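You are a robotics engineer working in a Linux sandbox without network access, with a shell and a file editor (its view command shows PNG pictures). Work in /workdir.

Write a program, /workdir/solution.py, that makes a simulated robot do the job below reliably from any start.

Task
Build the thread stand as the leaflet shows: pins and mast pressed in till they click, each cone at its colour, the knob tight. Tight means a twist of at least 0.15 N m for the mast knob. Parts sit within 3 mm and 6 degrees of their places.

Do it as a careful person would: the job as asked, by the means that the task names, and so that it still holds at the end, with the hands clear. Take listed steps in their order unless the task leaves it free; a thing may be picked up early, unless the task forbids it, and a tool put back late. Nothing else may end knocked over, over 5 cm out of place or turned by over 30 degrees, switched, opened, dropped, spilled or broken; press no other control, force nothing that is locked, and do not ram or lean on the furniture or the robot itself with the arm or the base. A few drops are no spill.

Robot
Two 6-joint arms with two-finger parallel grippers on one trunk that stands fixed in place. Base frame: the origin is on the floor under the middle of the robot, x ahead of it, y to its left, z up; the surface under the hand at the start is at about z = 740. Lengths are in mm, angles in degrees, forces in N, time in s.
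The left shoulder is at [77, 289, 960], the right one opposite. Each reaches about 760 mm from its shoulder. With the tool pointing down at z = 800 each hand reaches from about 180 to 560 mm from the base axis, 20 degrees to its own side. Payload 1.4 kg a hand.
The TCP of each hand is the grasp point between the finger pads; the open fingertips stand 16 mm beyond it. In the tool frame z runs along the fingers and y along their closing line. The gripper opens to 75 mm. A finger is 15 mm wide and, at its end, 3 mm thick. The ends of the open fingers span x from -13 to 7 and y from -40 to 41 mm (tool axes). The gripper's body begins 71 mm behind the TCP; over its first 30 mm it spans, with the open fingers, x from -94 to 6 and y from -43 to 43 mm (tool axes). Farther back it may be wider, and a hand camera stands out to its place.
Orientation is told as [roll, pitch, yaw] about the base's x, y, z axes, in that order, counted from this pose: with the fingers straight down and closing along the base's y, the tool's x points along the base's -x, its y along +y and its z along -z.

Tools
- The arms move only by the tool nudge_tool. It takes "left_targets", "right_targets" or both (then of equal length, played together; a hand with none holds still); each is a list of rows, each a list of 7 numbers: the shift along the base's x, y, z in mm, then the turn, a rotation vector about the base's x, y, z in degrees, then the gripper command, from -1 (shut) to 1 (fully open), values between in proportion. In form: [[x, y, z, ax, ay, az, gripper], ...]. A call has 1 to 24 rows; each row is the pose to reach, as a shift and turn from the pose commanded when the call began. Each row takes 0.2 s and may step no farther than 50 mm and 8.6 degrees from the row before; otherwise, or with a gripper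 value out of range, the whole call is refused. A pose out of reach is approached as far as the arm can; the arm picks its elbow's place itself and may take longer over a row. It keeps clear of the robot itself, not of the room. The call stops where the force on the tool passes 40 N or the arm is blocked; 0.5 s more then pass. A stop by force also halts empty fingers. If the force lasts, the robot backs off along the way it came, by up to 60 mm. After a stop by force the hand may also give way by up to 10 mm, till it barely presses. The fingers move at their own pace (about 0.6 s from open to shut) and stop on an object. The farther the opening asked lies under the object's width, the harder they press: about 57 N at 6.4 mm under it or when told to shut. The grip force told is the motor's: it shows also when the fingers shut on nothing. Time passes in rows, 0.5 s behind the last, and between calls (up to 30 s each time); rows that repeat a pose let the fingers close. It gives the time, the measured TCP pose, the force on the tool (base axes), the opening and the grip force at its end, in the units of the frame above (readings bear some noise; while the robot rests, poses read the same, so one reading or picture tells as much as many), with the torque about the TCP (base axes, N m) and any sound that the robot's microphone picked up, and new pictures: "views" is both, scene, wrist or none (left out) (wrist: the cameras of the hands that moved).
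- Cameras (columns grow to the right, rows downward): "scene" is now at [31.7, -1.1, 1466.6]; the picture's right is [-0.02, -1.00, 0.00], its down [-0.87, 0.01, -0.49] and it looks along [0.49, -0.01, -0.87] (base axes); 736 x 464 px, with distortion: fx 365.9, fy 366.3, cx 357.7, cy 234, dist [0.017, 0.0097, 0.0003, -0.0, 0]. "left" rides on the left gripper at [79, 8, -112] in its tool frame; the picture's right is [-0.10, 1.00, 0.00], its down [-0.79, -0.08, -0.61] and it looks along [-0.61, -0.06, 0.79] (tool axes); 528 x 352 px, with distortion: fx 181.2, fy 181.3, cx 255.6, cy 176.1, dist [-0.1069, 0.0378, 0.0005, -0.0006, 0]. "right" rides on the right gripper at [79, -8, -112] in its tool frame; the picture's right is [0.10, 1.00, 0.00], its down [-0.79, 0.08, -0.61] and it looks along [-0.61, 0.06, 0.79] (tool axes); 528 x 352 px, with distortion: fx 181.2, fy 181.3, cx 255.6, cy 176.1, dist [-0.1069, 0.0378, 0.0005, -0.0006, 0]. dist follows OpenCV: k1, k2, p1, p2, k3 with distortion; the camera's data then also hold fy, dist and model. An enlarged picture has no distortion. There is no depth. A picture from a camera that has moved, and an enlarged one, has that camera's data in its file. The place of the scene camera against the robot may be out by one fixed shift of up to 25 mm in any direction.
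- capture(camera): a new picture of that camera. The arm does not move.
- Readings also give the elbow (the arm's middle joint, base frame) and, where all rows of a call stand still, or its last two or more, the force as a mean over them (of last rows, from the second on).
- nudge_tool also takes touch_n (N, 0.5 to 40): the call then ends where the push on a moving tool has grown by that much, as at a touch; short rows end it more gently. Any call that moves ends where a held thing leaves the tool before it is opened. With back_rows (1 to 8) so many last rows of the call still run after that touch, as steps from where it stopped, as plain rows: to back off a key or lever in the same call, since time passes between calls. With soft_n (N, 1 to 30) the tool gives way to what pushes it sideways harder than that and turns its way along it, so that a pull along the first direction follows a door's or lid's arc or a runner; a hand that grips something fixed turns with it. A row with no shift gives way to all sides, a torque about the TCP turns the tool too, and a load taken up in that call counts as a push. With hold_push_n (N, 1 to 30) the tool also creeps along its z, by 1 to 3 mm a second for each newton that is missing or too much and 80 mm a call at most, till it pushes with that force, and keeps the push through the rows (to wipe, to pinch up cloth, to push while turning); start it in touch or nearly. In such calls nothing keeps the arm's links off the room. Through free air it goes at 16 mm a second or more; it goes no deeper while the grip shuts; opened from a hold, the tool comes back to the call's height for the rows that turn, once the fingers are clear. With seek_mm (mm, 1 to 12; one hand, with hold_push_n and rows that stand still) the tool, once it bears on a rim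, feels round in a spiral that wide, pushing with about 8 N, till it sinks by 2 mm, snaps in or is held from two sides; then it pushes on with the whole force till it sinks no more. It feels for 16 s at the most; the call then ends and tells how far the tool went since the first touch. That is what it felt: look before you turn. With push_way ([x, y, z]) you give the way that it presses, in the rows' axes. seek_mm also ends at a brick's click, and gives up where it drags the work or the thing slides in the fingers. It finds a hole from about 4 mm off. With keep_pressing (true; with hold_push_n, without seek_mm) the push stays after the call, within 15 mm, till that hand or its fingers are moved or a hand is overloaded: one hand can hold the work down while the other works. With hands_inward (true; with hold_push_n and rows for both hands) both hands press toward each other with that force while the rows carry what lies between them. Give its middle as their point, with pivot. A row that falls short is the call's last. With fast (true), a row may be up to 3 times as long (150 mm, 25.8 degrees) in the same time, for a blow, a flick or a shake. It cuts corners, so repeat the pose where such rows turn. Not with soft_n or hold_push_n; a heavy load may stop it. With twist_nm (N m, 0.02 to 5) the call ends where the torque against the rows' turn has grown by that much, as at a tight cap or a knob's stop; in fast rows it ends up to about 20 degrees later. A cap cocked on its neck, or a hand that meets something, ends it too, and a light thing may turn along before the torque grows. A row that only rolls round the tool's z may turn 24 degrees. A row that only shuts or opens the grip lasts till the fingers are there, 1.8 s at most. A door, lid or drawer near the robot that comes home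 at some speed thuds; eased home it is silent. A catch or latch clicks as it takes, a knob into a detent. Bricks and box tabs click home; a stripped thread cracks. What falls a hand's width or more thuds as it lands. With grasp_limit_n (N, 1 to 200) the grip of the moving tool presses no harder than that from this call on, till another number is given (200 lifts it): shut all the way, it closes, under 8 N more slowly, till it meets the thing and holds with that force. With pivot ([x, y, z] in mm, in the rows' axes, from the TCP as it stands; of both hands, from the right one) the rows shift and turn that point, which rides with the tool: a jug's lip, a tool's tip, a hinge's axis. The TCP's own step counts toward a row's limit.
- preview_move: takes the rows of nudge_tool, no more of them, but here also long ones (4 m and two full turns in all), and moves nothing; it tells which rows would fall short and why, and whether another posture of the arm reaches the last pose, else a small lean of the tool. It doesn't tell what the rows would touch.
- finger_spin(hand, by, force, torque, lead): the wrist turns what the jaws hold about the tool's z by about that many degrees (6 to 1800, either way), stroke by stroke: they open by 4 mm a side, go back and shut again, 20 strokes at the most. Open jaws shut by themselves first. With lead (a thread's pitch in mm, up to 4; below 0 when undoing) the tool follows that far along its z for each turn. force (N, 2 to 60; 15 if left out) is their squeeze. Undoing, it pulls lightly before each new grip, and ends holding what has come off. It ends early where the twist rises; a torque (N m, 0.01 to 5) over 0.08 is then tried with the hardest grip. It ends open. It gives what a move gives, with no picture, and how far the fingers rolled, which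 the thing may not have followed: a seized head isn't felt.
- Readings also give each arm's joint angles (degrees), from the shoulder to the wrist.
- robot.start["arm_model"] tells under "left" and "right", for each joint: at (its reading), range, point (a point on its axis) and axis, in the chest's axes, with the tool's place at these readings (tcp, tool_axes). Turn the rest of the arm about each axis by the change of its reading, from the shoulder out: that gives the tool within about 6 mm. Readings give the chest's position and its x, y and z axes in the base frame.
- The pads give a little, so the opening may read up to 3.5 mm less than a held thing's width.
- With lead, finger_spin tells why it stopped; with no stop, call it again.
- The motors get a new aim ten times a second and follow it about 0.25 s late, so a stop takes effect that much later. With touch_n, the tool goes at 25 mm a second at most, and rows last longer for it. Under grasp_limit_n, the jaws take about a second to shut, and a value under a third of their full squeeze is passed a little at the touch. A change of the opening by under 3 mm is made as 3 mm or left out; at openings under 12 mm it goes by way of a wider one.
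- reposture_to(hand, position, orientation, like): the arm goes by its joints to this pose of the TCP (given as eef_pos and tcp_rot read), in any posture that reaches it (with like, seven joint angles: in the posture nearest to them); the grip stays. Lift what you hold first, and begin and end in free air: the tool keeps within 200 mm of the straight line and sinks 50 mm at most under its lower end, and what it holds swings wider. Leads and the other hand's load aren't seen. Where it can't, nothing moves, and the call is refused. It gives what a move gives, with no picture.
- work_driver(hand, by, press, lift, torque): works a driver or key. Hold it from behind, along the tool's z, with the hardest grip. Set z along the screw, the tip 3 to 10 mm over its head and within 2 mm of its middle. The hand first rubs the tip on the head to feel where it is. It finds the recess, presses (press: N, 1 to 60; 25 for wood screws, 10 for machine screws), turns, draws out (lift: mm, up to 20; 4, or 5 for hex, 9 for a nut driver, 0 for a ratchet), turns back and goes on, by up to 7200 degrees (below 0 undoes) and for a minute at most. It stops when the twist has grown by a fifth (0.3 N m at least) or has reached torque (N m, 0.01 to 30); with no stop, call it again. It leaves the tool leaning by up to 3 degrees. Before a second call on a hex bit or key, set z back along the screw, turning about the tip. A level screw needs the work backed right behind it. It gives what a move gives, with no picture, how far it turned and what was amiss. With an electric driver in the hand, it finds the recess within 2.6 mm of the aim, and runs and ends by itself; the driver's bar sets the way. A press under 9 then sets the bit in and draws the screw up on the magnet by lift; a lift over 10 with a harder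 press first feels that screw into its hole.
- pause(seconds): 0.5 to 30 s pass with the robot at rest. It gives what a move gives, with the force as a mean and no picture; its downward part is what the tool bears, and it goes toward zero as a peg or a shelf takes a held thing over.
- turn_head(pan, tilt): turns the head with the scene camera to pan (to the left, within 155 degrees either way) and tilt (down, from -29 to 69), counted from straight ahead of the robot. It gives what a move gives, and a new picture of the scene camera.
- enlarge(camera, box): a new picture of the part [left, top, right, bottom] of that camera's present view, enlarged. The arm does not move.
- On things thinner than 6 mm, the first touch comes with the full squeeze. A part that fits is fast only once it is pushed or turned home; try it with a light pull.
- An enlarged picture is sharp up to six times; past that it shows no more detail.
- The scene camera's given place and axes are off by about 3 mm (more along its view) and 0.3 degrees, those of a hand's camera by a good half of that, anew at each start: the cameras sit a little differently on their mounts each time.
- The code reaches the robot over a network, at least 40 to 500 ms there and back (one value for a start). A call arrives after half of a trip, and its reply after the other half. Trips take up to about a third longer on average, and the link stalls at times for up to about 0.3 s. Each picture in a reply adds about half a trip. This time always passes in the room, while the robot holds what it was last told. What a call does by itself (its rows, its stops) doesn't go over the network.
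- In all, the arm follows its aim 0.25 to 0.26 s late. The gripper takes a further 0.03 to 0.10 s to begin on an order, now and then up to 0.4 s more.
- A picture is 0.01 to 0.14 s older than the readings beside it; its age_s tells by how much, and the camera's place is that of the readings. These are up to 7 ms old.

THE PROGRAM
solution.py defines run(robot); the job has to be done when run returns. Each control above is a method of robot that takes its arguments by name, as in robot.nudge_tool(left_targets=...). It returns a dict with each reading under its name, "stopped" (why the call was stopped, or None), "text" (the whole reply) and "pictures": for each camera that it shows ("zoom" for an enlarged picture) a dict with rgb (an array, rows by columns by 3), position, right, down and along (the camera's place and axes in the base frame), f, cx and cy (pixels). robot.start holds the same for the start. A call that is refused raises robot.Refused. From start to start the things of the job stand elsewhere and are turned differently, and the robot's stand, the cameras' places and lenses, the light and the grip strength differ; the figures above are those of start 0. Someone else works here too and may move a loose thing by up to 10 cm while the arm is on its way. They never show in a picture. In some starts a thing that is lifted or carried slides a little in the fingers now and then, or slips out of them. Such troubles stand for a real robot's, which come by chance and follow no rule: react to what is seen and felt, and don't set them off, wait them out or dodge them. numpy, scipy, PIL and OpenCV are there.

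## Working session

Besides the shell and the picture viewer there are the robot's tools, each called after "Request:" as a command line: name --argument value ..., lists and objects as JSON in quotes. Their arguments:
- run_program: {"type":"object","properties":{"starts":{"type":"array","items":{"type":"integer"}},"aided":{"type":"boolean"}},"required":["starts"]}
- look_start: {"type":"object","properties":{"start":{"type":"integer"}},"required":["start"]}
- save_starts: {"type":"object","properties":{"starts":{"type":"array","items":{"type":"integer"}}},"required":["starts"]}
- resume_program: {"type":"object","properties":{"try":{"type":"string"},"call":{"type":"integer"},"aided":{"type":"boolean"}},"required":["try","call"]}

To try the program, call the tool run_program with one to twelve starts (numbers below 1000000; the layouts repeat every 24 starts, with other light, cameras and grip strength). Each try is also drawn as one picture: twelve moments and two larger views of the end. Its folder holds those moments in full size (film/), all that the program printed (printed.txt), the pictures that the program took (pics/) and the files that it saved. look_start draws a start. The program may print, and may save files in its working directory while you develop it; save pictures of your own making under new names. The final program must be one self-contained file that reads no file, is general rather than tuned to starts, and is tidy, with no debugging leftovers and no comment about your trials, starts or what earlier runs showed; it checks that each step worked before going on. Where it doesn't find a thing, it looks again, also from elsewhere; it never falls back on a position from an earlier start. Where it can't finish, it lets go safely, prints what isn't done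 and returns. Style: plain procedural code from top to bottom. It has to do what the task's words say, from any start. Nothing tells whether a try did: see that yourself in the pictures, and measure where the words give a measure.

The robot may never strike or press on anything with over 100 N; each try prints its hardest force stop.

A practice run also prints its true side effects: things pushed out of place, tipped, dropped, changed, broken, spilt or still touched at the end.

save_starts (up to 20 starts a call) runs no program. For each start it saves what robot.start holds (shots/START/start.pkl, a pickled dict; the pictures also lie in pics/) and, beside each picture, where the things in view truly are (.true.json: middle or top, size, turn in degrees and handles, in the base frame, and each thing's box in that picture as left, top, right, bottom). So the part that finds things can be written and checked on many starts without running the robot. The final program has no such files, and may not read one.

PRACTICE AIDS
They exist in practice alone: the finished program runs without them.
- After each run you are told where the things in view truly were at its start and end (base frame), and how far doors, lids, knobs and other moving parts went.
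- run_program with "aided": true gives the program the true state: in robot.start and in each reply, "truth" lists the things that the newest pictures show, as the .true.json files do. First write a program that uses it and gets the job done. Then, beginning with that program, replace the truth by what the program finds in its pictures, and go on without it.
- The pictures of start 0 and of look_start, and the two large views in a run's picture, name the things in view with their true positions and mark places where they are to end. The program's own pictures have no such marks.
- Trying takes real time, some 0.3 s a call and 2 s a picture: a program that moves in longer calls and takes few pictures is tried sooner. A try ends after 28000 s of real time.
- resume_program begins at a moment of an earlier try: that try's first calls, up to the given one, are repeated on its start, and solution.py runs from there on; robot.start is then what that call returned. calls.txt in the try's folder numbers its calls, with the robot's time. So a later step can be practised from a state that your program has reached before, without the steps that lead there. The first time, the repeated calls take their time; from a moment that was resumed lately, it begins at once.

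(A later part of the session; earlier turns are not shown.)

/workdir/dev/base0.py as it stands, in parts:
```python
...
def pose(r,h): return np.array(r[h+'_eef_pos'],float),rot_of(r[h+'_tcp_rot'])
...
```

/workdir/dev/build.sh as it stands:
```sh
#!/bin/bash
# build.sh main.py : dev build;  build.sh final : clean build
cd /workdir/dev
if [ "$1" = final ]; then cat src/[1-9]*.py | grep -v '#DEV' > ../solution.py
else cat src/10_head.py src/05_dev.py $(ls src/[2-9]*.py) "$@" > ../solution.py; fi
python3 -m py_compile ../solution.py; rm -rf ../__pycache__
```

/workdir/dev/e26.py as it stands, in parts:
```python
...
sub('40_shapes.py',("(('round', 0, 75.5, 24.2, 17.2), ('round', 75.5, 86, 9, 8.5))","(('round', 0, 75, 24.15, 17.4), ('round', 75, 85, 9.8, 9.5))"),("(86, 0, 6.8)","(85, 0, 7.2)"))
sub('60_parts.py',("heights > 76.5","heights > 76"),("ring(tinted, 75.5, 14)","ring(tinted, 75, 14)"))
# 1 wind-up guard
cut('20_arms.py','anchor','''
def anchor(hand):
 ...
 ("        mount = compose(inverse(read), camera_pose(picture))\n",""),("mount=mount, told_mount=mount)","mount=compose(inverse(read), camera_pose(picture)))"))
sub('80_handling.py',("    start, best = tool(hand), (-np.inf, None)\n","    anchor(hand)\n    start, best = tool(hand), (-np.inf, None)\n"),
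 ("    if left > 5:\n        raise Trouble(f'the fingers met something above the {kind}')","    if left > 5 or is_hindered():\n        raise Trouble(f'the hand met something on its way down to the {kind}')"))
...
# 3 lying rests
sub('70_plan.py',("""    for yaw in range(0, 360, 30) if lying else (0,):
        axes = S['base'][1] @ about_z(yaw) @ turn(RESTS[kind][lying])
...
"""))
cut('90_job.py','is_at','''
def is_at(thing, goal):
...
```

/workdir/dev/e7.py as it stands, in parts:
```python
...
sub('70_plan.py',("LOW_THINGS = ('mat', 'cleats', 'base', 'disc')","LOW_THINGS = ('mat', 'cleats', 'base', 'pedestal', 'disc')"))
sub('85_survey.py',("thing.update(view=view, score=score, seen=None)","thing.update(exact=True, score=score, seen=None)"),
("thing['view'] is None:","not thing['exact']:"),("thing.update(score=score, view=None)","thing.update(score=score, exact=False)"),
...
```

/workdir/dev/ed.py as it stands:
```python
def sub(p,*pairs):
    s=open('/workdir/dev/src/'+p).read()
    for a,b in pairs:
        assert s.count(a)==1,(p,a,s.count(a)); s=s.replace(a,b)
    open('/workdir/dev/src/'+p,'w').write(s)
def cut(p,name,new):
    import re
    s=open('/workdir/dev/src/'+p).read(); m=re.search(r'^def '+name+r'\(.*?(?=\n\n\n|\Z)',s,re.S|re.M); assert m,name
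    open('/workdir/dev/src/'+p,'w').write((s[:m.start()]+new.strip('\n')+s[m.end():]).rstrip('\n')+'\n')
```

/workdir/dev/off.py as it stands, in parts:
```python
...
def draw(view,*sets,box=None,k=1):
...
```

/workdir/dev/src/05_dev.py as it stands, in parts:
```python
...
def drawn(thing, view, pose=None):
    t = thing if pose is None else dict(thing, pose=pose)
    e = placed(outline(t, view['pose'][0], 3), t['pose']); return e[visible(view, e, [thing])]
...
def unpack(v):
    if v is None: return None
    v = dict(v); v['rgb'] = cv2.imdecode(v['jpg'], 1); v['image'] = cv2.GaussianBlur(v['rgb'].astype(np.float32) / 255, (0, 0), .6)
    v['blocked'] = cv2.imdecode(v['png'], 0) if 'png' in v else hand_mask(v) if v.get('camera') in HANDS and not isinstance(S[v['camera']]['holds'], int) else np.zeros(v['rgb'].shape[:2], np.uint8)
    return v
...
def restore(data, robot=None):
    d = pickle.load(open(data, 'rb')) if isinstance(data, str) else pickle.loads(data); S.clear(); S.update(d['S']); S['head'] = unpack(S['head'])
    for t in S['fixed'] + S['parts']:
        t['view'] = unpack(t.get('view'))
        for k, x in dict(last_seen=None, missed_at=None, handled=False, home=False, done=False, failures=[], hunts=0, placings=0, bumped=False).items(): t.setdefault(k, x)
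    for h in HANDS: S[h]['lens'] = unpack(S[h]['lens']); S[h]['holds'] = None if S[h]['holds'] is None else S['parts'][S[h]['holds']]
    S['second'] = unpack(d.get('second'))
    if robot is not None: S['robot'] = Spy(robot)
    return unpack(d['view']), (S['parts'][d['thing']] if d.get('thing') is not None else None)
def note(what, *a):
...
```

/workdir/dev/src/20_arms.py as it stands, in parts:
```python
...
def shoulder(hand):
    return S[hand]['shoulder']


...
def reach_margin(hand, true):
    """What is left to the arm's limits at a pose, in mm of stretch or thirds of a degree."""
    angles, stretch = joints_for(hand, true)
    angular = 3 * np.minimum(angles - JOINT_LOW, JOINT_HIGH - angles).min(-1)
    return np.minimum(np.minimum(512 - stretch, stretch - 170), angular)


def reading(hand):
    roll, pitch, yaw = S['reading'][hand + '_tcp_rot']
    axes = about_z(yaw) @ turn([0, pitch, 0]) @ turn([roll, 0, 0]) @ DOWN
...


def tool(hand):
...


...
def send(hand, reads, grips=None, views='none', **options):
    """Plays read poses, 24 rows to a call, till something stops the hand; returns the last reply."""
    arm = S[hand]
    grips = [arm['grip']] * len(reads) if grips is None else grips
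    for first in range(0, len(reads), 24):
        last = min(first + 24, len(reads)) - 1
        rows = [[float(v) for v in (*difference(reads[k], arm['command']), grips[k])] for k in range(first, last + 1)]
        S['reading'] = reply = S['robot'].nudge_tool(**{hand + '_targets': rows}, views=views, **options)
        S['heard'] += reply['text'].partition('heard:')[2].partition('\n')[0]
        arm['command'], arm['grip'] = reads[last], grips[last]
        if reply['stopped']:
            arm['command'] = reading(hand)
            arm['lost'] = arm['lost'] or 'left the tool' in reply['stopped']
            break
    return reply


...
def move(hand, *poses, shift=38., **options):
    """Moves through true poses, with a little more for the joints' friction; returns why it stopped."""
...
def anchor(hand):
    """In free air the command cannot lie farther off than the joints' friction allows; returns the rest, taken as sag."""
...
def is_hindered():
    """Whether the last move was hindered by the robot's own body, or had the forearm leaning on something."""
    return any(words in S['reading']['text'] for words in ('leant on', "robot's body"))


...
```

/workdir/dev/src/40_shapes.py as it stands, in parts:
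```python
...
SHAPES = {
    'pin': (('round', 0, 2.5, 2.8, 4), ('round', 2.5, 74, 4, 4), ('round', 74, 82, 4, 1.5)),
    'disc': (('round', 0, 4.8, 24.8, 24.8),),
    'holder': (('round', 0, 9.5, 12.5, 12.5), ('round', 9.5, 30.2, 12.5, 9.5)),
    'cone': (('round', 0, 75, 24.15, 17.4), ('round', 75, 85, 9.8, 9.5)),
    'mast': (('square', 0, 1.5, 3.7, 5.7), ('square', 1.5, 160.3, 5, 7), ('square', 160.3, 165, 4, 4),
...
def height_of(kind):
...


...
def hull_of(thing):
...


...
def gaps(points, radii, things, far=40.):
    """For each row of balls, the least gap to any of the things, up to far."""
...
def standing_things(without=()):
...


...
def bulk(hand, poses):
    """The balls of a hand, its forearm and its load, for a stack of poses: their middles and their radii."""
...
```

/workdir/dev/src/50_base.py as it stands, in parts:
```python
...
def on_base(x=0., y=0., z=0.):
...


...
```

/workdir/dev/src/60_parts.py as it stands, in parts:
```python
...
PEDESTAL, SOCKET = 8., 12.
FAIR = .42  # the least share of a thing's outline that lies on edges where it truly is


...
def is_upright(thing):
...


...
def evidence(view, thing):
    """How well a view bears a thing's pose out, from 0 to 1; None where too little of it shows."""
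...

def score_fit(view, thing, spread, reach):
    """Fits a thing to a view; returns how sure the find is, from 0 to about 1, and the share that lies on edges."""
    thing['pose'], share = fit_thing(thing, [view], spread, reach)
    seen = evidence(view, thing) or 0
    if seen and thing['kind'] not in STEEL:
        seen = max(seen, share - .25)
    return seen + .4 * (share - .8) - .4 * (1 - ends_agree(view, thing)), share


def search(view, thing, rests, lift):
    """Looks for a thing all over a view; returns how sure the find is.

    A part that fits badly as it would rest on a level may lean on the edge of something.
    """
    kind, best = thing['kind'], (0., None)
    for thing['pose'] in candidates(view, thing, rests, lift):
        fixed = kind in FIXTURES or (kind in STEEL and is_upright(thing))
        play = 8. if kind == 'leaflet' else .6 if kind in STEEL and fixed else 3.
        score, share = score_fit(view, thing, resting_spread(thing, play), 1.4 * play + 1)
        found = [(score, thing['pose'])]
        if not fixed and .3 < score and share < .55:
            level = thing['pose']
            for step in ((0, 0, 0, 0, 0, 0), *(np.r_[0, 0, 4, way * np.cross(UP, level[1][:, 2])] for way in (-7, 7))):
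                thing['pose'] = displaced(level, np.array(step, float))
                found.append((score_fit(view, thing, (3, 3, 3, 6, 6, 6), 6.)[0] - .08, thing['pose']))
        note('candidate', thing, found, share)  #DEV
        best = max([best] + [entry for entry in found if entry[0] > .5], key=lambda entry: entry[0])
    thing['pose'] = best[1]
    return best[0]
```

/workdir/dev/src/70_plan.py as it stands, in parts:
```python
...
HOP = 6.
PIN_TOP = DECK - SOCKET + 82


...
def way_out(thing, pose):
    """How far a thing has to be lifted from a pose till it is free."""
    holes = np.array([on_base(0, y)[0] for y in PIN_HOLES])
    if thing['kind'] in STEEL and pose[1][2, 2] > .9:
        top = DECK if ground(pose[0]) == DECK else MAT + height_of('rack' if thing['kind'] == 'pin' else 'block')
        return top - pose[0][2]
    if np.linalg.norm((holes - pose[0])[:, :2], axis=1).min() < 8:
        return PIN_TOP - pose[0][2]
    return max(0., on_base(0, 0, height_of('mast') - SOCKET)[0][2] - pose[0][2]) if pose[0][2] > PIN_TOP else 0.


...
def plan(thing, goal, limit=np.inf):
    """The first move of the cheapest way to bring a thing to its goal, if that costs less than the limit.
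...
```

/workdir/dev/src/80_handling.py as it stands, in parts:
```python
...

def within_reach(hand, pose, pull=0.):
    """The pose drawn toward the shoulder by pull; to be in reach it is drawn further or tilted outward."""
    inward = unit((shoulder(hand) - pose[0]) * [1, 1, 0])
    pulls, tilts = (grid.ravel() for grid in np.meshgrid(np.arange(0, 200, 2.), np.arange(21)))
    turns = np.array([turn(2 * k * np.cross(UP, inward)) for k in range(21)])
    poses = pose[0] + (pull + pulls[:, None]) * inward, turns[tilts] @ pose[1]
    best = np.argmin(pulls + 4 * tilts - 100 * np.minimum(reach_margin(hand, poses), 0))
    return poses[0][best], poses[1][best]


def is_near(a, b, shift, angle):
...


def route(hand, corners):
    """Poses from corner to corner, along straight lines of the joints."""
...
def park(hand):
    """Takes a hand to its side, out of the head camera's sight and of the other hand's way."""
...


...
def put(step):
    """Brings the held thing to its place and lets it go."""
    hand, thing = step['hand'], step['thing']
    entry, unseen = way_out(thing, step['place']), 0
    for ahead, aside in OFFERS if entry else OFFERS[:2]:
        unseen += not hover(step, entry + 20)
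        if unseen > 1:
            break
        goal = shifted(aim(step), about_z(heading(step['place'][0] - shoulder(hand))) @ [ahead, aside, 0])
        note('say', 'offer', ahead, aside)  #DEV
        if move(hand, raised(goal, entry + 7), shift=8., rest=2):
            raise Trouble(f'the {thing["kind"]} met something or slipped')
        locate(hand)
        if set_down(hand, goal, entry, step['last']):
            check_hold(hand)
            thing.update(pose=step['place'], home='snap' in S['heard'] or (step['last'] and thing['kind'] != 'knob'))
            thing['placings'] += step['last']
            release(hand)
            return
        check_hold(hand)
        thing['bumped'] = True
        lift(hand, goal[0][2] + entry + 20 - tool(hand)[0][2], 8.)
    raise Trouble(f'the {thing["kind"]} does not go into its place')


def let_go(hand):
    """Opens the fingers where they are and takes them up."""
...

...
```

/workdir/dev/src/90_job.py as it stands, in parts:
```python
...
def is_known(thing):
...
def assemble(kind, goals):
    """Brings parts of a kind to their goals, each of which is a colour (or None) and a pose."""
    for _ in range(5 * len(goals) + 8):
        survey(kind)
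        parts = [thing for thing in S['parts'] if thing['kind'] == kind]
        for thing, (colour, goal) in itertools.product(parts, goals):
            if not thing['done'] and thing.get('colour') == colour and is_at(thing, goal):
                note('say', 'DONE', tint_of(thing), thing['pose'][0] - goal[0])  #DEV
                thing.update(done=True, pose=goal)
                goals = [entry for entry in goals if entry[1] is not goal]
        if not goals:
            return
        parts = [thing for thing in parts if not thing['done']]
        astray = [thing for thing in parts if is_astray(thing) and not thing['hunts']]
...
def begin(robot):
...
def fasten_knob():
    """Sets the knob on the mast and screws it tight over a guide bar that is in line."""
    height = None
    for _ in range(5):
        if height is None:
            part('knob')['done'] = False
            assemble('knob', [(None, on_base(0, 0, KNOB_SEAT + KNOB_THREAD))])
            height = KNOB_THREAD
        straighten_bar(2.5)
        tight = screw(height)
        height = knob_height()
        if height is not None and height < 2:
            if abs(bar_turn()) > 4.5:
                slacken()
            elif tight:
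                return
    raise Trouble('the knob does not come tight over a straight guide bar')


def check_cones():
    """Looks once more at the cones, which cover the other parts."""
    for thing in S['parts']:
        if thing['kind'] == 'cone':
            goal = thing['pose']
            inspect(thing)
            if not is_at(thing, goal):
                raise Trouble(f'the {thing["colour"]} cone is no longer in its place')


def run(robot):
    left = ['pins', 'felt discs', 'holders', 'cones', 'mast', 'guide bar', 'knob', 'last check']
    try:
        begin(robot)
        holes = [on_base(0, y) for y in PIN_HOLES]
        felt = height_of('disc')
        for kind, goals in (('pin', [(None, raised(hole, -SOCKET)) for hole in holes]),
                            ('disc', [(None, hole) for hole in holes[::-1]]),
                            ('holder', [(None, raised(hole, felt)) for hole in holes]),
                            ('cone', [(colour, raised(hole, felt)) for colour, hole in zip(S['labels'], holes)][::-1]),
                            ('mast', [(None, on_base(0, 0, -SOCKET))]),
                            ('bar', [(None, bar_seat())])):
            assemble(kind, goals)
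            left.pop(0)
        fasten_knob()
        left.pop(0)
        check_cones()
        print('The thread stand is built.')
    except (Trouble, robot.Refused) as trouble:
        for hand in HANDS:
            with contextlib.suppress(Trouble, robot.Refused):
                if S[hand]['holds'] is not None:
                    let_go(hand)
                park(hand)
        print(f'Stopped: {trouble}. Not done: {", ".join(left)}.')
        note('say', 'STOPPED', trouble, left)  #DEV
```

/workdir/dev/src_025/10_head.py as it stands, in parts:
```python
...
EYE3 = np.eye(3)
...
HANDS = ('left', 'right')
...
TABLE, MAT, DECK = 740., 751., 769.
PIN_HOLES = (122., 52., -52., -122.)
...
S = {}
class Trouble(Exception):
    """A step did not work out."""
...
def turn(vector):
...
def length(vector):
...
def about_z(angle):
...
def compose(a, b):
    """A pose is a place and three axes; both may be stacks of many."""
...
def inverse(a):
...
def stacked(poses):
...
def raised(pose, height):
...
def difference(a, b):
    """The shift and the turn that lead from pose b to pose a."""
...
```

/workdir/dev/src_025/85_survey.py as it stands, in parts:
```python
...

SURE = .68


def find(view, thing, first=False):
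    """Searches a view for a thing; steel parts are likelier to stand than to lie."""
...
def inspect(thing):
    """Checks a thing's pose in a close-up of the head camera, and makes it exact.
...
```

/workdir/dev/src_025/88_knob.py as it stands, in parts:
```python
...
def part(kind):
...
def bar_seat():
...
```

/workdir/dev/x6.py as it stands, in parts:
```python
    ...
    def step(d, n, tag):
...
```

View /tmp/a.png

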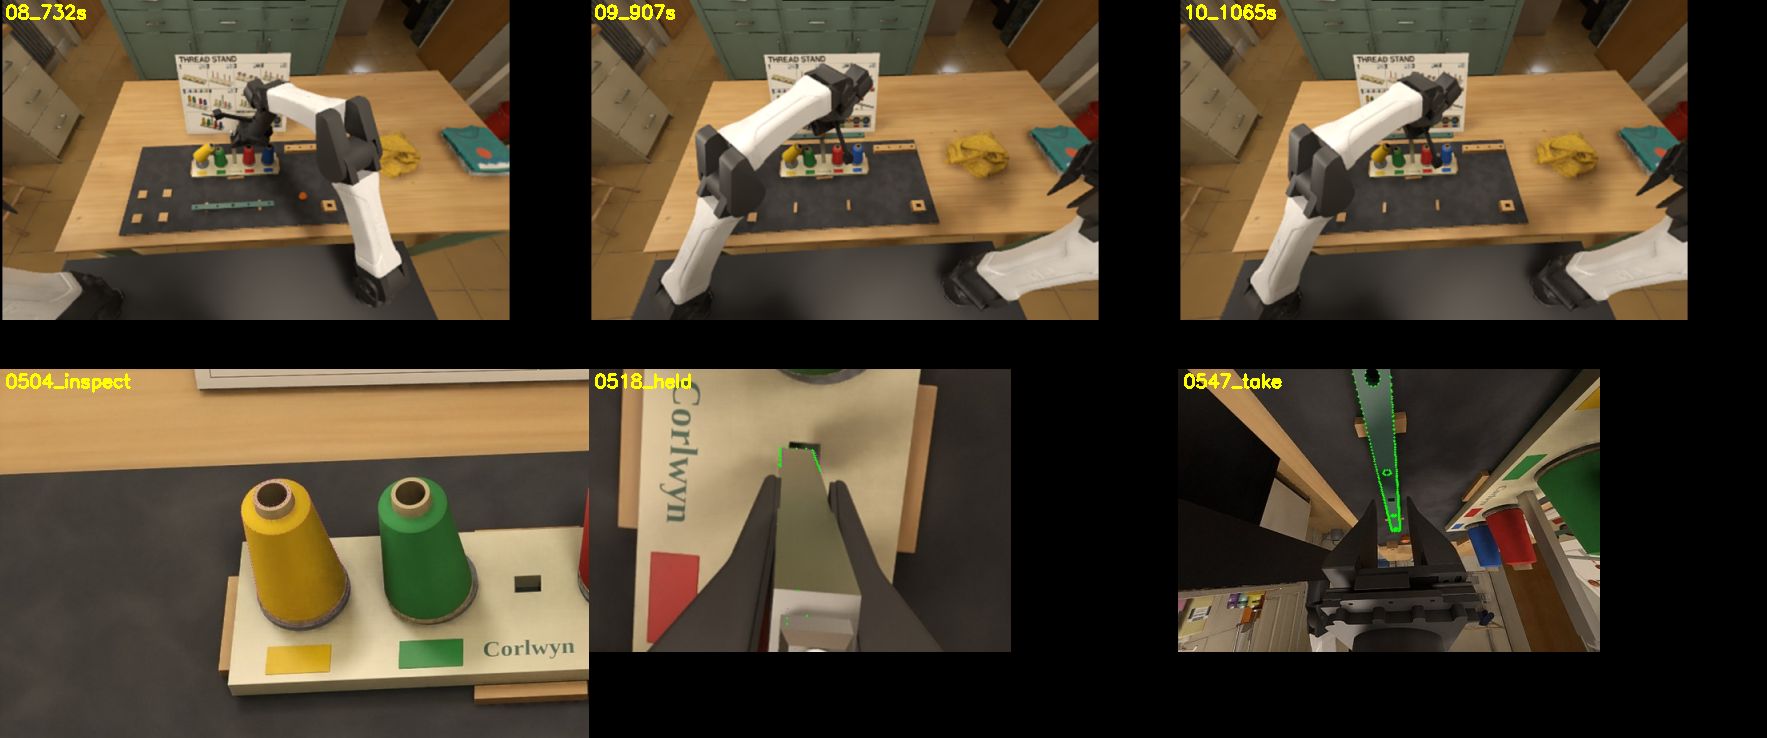

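```bash
cd /workdir/dev; cat > e27.py <<'E'
from ed import *
sub('20_arms.py',("""        if reply['stopped']:
            arm['command'] = reading(hand)
            arm['lost'] = arm['lost'] or 'left the tool' in reply['stopped']
""","""        if reply['stopped'] or 'out of reach' in reply['text']:
            arm['command'] = reading(hand)
            arm['lost'] = arm['lost'] or 'left the tool' in (reply['stopped'] or '')
"""),("""Whether the last move was hindered by the robot's own body, or had the forearm leaning on something.""","""Whether the last move fell short of a pose out of reach, or had the forearm leaning on something."""),
("""('leant on', "robot's body")""","""('out of reach', 'leant on')"""))
sub('80_handling.py',('''def within_reach(hand, pose, pull=0.):
    """The pose drawn toward the shoulder by pull; to be in reach it is drawn further or tilted outward."""''','''def within_reach(hand, pose, pull=0., margin=0.):
    """The pose drawn toward the shoulder by pull; to be in reach by a margin it is drawn further or tilted outward."""'''),
("np.minimum(reach_margin(hand, poses), 0))","np.minimum(reach_margin(hand, poses), margin))"))
cut('80_handling.py','travel','''
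def clear_way(hand, goal, margin):
    """The lowest way to a pose that keeps the arm and its load clear of things, with its corners well in reach."""
    start, best = tool(hand), (-np.inf, None)
    ways = ((885, 0), (930, 0), (930, 60), (970, 0), (970, 70), (1020, 0), (1020, 90), (1070, 40), (1070, 140), (1120, 80))
    for level, pull in ((0, 0),) * is_near(start, goal, 20, 12) + ways:
        corners = [within_reach(hand, raised(end, level - end[0][2]), pull, margin)
                   for end in (start, goal) if level > end[0][2]]
        path = route(hand, [start, *corners, goal])
        poses = stacked(path)
        points, radii = bulk(hand, poses)
        gap = np.minimum(gaps(points, radii, standing_things(), 30.), (points[..., 2] - radii).min(1) - TABLE)
        needed = [gap[k] - 2 + .2 * np.linalg.norm(poses[0] - poses[0][k], axis=1) for k in (0, -1)]
        slack = (gap - np.minimum(np.minimum(*needed), 25)).min()
        if slack > best[0] + 1:
            best = (slack, path[1:])
        if slack >= 0:
            break
    note('travel', hand, level, pull, best[0], len(best[1]))  #DEV
    return best[1]


def travel(hand, goal):
    """Goes to a pose in free air; where the arm falls short on the way, it goes on from there."""
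    anchor(hand)
    for margin in (10, 20, 35):
        stopped = move(hand, *clear_way(hand, goal, margin), rest=2)
        if stopped:
            raise Trouble(f'the {hand} hand was stopped on its way: {stopped}')
        anchor(hand)
        if is_near(tool(hand), goal, 25, 12):
            return
        note('say', 'FELL SHORT', difference(goal, tool(hand)))  #DEV
    raise Trouble(f'the {hand} hand does not get to its place')
''')
sub('60_parts.py',('''def score_fit(''','''def perches(view, thing):
    """The likeliest poses of a cone that hangs askew on one of the pins."""
    poses = []
    for y, yaw, tilt, depth in itertools.product(PIN_HOLES, range(0, 360, 30), (12, 22, 32), (25, 37, 49)):
        axes = about_z(yaw) @ turn([0, tilt, 0])
        poses.append((on_base(0, y, PIN_TOP - DECK)[0] - axes @ [-tilt / 3, 0, depth], axes))
    return sorted(poses, key=lambda pose: -(evidence(view, dict(thing, pose=pose)) or 0))[:3]


def score_fit('''),
('''    thing['pose'] = best[1]
    return best[0]''','''    for thing['pose'] in perches(view, thing) if kind == 'cone' and thing['handled'] and best[0] < SURE else ():
        score = score_fit(view, thing, (4, 4, 4, 7, 7, 7), 7.)[0] - .08
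        note('say', 'perch', score, thing['pose'][0] - S['base'][0], thing['pose'][1][:, 2])  #DEV
        best = max(best, (score * (score > .5), thing['pose']), key=lambda entry: entry[0])
    thing['pose'] = best[1]
    return best[0]'''),
("FAIR = .42  # the least share of a thing's outline that lies on edges where it truly is\n","PIN_TOP = DECK - SOCKET + height_of('pin')\nFAIR = .42  # the least share of a thing's outline that lies on edges where it truly is\nSURE = .68  # the least score of a sure find\n"))
sub('70_plan.py',("PIN_TOP = DECK - SOCKET + 82\n",""),("axis=1).min() < 8:\n        return PIN_TOP","axis=1).min() < SHAPES[thing['kind']][0][3] + 3:\n        return PIN_TOP"))
sub('85_survey.py',("SURE = .68\n\n\n",""))
E
python3 e27.py; cat > c7.py <<'E'
from off import *
import time
ims=[]
for f in ('0541_inspect','0541_survey','0543_survey'):
    v,_=restore(f'/workdir/runs/024_start46/{f}.pkl'); t=[p for p in S['parts'] if p.get('colour')=='yellow'][0]
    t0=time.time(); s=find(v,t); print(f,s,time.time()-t0)
    ims.append(draw(v,drawn(t,v),box=hull_of(t)))
cv2.imwrite('/tmp/a.png',np.hstack([cv2.resize(i,(int(i.shape[1]*400/i.shape[0]),400)) for i in ims]))
goal=on_base(0,122,4.8)
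m=[p for p in S['parts'] if p['kind']=='mast'][0]; print(m['pose'][0]-S['base'][0]); t['done']=False
st=plan(t,goal); note('plan',st); print(way_out(t,t['pose']))
t['pose']=goal
for c,y in zip(S['labels'],PIN_HOLES):
    t=[p for p in S['parts'] if p.get('colour')==c][0]; t['pose']=on_base(2.5,y,4.8); note('plan',plan(t,on_base(0,y,4.8)))
E
python3 c7.py
```

```text
say perch 0.39400865944949065 [ -0.1 124.   46.5] [-0.2 -0.5  0.8]
say perch 0.30322439058406925 [  2.3 123.4  44. ] [-0.3 -0.4  0.9]
say perch 0.21206872190595205 [  9.2 125.9  34.4] [-0.4 -0.3  0.9]
found yellow 0.0
0541_inspect 0.0 2.7463061809539795Traceback (most recent call last):
  File "/workdir/dev/c7.py", line 7, in <module>
    ims.append(draw(v,drawn(t,v),box=hull_of(t)))
                      ~~~~~^^^^^
  File "/workdir/dev/src/05_dev.py", line 17, in drawn
    e = placed(outline(t, view['pose'][0], 3), t['pose']); return e[visible(view, e, [thing])]
               ~~~~~~~^^^^^^^^^^^^^^^^^^^^^^^
  File "/workdir/dev/src/40_shapes.py", line 94, in outline
    kind, eye = thing['kind'], (eye - thing['pose'][0]) @ thing['pose'][1]
                                      ~~~~~~~~~~~~~^^^
TypeError: 'NoneType' object is not subscriptable
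```

View /tmp/a.png

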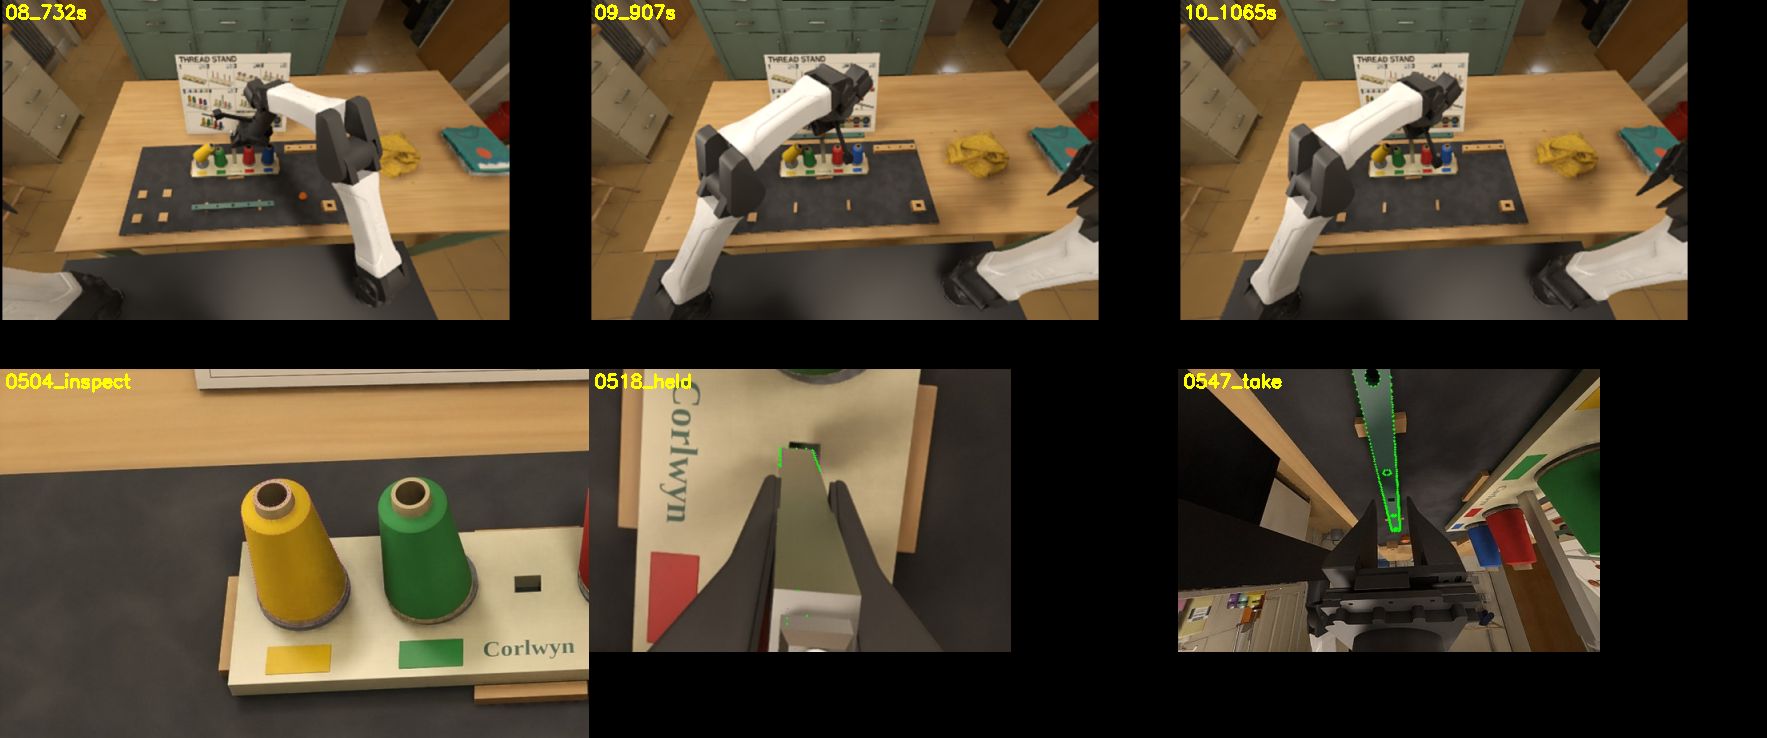

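```bash
cd /workdir/dev; cat > c8.py <<'E'
from off import *
import off; off.note=lambda *a:None
v,_=restore('/workdir/runs/024_start46/0541_inspect.pkl'); t=[p for p in S['parts'] if p.get('colour')=='yellow'][0]
rng=np.random.default_rng(0); out=[]
for y0,tilt,z in itertools.product((122,132),(35,45),(45,58)):
    t['pose']=(on_base(0,y0,z)[0],about_z(-100)@turn([0,tilt,0]))
    for r in (12,7,3): s,sh=score_fit(v,t,(5,5,5,8,8,8),r)
    out.append((s,sh,t['pose'])); print(round(s,2),round(sh,2),compose(inverse(S['base']),t['pose'])[0],compose(inverse(S['base']),t['pose'])[1][:,2].round(2))
t['pose']=max(out,key=lambda o:o[0])[2]; print('pin tip in cone axes',(on_base(0,122,70)[0]-t['pose'][0])@t['pose'][1], np.degrees(np.arccos(t['pose'][1][2,2])))
cv2.imwrite('/tmp/a.png',draw(v,drawn(t,v),box=hull_of(t)))
E
python3 c8.py
```

```text
0.96 0.83 [ -0.1 126.3  43.3] [-0.  -0.6  0.8]
0.96 0.83 [ -0.1 126.3  43.3] [-0.  -0.6  0.8]
0.17 0.3 [ -2.4 126.5  47.7] [-0.  -0.7  0.7]
0.15 0.29 [ -8.5 124.3  55.7] [ 0.  -0.7  0.7]
0.96 0.83 [ -0.1 126.3  43.4] [-0.  -0.6  0.8]
0.96 0.84 [ -0.2 126.3  43.5] [-0.  -0.6  0.8]
0.15 0.27 [  2.  128.4  40.6] [-0.  -0.7  0.7]
0.96 0.83 [ -0.1 126.4  43.3] [-0.  -0.6  0.8]
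pin tip in cone axes [-13.2  -1.3  23.3] 38.73907012274002
```

View /tmp/a.png

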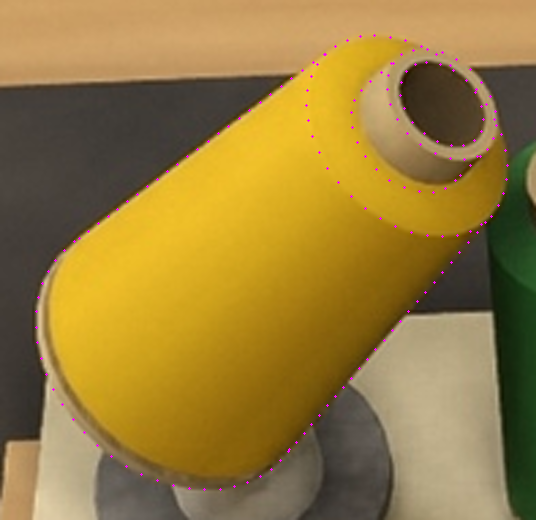

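```bash
cd /workdir/dev; cat > e28.py <<'E'
from ed import *
sub('60_parts.py',("range(0, 360, 30), (12, 22, 32), (25, 37, 49)","range(0, 360, 20), (15, 27, 39), (20, 30, 42)"),
("        score = score_fit(view, thing, (4, 4, 4, 7, 7, 7), 7.)[0] - .08\n","        score = [score_fit(view, thing, (5, 5, 5, 8, 8, 8), reach)[0] - .08 for reach in (12, 7, 3)][-1]\n"))
E
python3 e28.py; python3 c7.py | cut -c1-260
```

```text
say perch 0.8800677194573363 [ -0.1 126.4  43.3] [-0.  -0.6  0.8]
say perch -0.20704929702049868 [  9.8 126.   33.3] [-0.6 -0.1  0.8]
say perch 0.2934220285176141 [  4.9 125.3  39.4] [-0.2 -0.5  0.9]
found yellow 0.8800677194573363 [ -0. 126.  43.] [-0.  -0.6  0.8]
0541_inspect 0.8800677194573363 3.926342010498047
say perch 0.7796778512001038 [  2.4 127.   40.7] [-0.  -0.6  0.8]
say perch 0.43837938611678645 [  2.3 124.5  43.5] [-0.2 -0.5  0.8]
say perch 0.4093044643931918 [  5.8 125.1  40.6] [-0.3 -0.5  0.8]
found yellow 0.7796778512001038 [  2. 127.  41.] [-0.  -0.6  0.8]
0541_survey 0.7796778512001038 4.61176872253418
say perch 0.7635514112200056 [  2.3 126.9  40.7] [-0.  -0.6  0.8]
say perch 0.4216313964095563 [  1.9 124.2  44.1] [-0.2 -0.5  0.8]
say perch 0.355422432251398 [  7.8 124.7  36.9] [-0.3 -0.4  0.9]
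found yellow 0.7635514112200056 [  2. 127.  41.] [-0.  -0.6  0.8]
0543_survey 0.7635514112200056 4.806957483291626
[  0.   0. -12.]Traceback (most recent call last):
  File "/workdir/dev/c7.py", line 11, in <module>
    st=plan(t,goal); note('plan',st); print(way_out(t,t['pose']))
  File "/workdir/dev/src/70_plan.py", line 144, in plan
    tables = [[grasp_costs(hand, thing, thing['pose']) for hand in HANDS],
               ~~~~~~~~~~~^^^^^^^^^^^^^^^^^^^^^^^^^^^^
  File "/workdir/dev/src/70_plan.py", line 93, in grasp_costs
    gap = gaps(points, radii, tall, 25.)
  File "/workdir/dev/src/40_shapes.py", line 165, in gaps
    hull = hull_of(thing)
  File "/workdir/dev/src/40_shapes.py", line 81, in hull_of
    return hull_points(thing['kind']) @ thing['pose'][1].T + thing['pose'][0]
           ~~~~~~~~~~~^^^^^^^^^^^^^^^
  File "/workdir/dev/src/40_shapes.py", line 64, in hull_points
    for form, low, high, a, b in SHAPES[kind]:
                                 ~~~~~~^^^^^^
KeyError: 'plate'
```

```bash
cd /workdir/dev; cat > e29.py <<'E'
from ed import *
sub('80_handling.py',("""            thing.update(pose=step['place'], home='snap' in S['heard'] or (step['last'] and thing['kind'] != 'knob'))
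            thing['placings'] += step['last']
""","""            felt = step['last'] and thing['kind'] not in ('cone', 'knob')
            thing.update(pose=step['place'], home=felt or 'snap' in S['heard'], placings=thing['placings'] + step['last'])
"""))
cut('90_job.py','check_cones','''
def check_cones():
    """Looks once more at the cones, which cover the other parts."""
    for thing in S['parts']:
        if thing['kind'] == 'cone':
            place = thing['pose'][0]
            inspect(thing)
            if not is_known(thing) or not is_upright(thing) or length(thing['pose'][0] - place) > 3:
                raise Trouble(f'the {thing["colour"]} cone is no longer in its place')
''')
cut('90_job.py','run','''
def run(robot):
    left = ['pins', 'felt discs', 'holders', 'cones', 'mast', 'guide bar', 'knob', 'last check']
    try:
        begin(robot)
        holes = [on_base(0, y) for y in PIN_HOLES]
        felts = [raised(hole, height_of('disc')) for hole in holes]
        cones = list(zip(S['labels'], felts))[::-1]
        for kind, goals in (('pin', [(None, raised(hole, -SOCKET)) for hole in holes]),
                            ('disc', [(None, hole) for hole in holes[::-1]]),
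                            ('holder', [(None, felt) for felt in felts]),
                            ('cone', cones),
                            ('mast', [(None, on_base(0, 0, -SOCKET))]),
                            ('bar', [(None, bar_seat())])):
            if kind in ('mast', 'bar'):
                assemble('cone', cones)  # A cone that has moved can be set right only before the bar is on.
            assemble(kind, goals)
            left.pop(0)
        fasten_knob()
        left.pop(0)
        check_cones()
        print('The thread stand is built.')
    except (Trouble, robot.Refused) as trouble:
        for hand in HANDS:
            with contextlib.suppress(Trouble, robot.Refused):
                if S[hand]['holds'] is not None:
                    let_go(hand)
                park(hand)
        print(f'Stopped: {trouble}. Not done: {", ".join(left)}.')
        note('say', 'STOPPED', trouble, left)  #DEV
''')
sub('90_job.py',('''each of which is a colour (or None) and a pose."""
''','''each of which is a colour (or None) and a pose."""
    for thing in S['parts']:
        if thing['kind'] == kind and thing['done']:
            thing.update(done=False, exact=False, seen=None)
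'''),("            part('knob')['done'] = False\n",""))
sub('05_dev.py',("S['head'] = unpack(S['head'])\n","S['head'] = unpack(S['head'])\n    for t in S['fixed']:\n        if t['kind'] == 'plate': t.update(kind='chest', pose=((shoulder('left') + shoulder('right')) / 2 - [32, 0, 180], EYE3))\n"))
E
python3 e29.py; python3 c7.py | tail -7| cut -c1-260
```

```text
[  0.   0. -12.]
==== PLAN yellow left 8.373274768474733 from [  2. 127.  41.] LYING to [ -0. 122.   5.] last grip [-3.  -0.8 49.2] tilt 15 margin 82 J [ 26.  39.  81.  44.  80. -58.] > tilt 52 margin 109 J [ 15.  24. 128. -25.  66. -19.] cpu 15
29.279715991996568
==== PLAN yellow left 7.552274647962182 from [  2. 122.   5.] up to [ -0. 122.   5.] last grip [-2.2  2.2 50.5] tilt 30 margin 148 J [ 19.  30. 104.  14.  77. -22.] > tilt 30 margin 150 J [ 19.  30. 104.  14.  77. -22.] cpu 17
==== PLAN green left 8.680514315887734 from [ 2. 52.  5.] up to [-0. 52.  5.] last grip [-1.6  2.8 64.1] tilt 38 margin 137 J [ 25.  32. 100.  11.  69. -29.] > tilt 38 margin 139 J [ 25.  32. 101.  11.  69. -29.] cpu 18
==== PLAN red right 8.707466161705565 from [  3. -52.   5.] up to [  0. -52.   5.] last grip [-1.6 -2.8 64.1] tilt 38 margin 109 J [ 26.  38.  91.  19.  70. -33.] > tilt 38 margin 111 J [ 26.  38.  92.  19.  70. -33.] cpu 19
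==== PLAN blue right 7.5117737850531165 from [   3. -122.    5.] up to [   0. -122.    5.] last grip [-2.2 -2.2 50.9] tilt 23 margin 91 J [ 22.  41.  85.  34.  81. -26.] > tilt 23 margin 94 J [ 22.  41.  85.  34.  81. -26.] cpu 20
```

```bash
cd /workdir/dev; sed -i 's/hunts=0/hunts=0, placings=0/' p1.py; grep -c placings p1.py; timeout 560 python3 mock.py 9 18 12 2>&1 | cut -c1-220 | grep -v "^   \(pin\|disc\)" | tail -30; ./build.sh x0.py
```

```text
1
== 9
   holder R13(t46m134>t52m96)   blue R8(t45m31>t45m111)   red R8(t30m42>t30m133)   green L8(t38m58>t38m60)   yellow L7(t30m170>t30m71)   mast R7(t23m90>t23m97)   bar R11(t25m83>t25m48)   knob R9(t23m78>t23m43)
  rows 4369 calls 571 cpu 35
== 18
  rows 4320 calls 573 cpu 31
== 12

  rows 4215 calls 555 cpu 28
```

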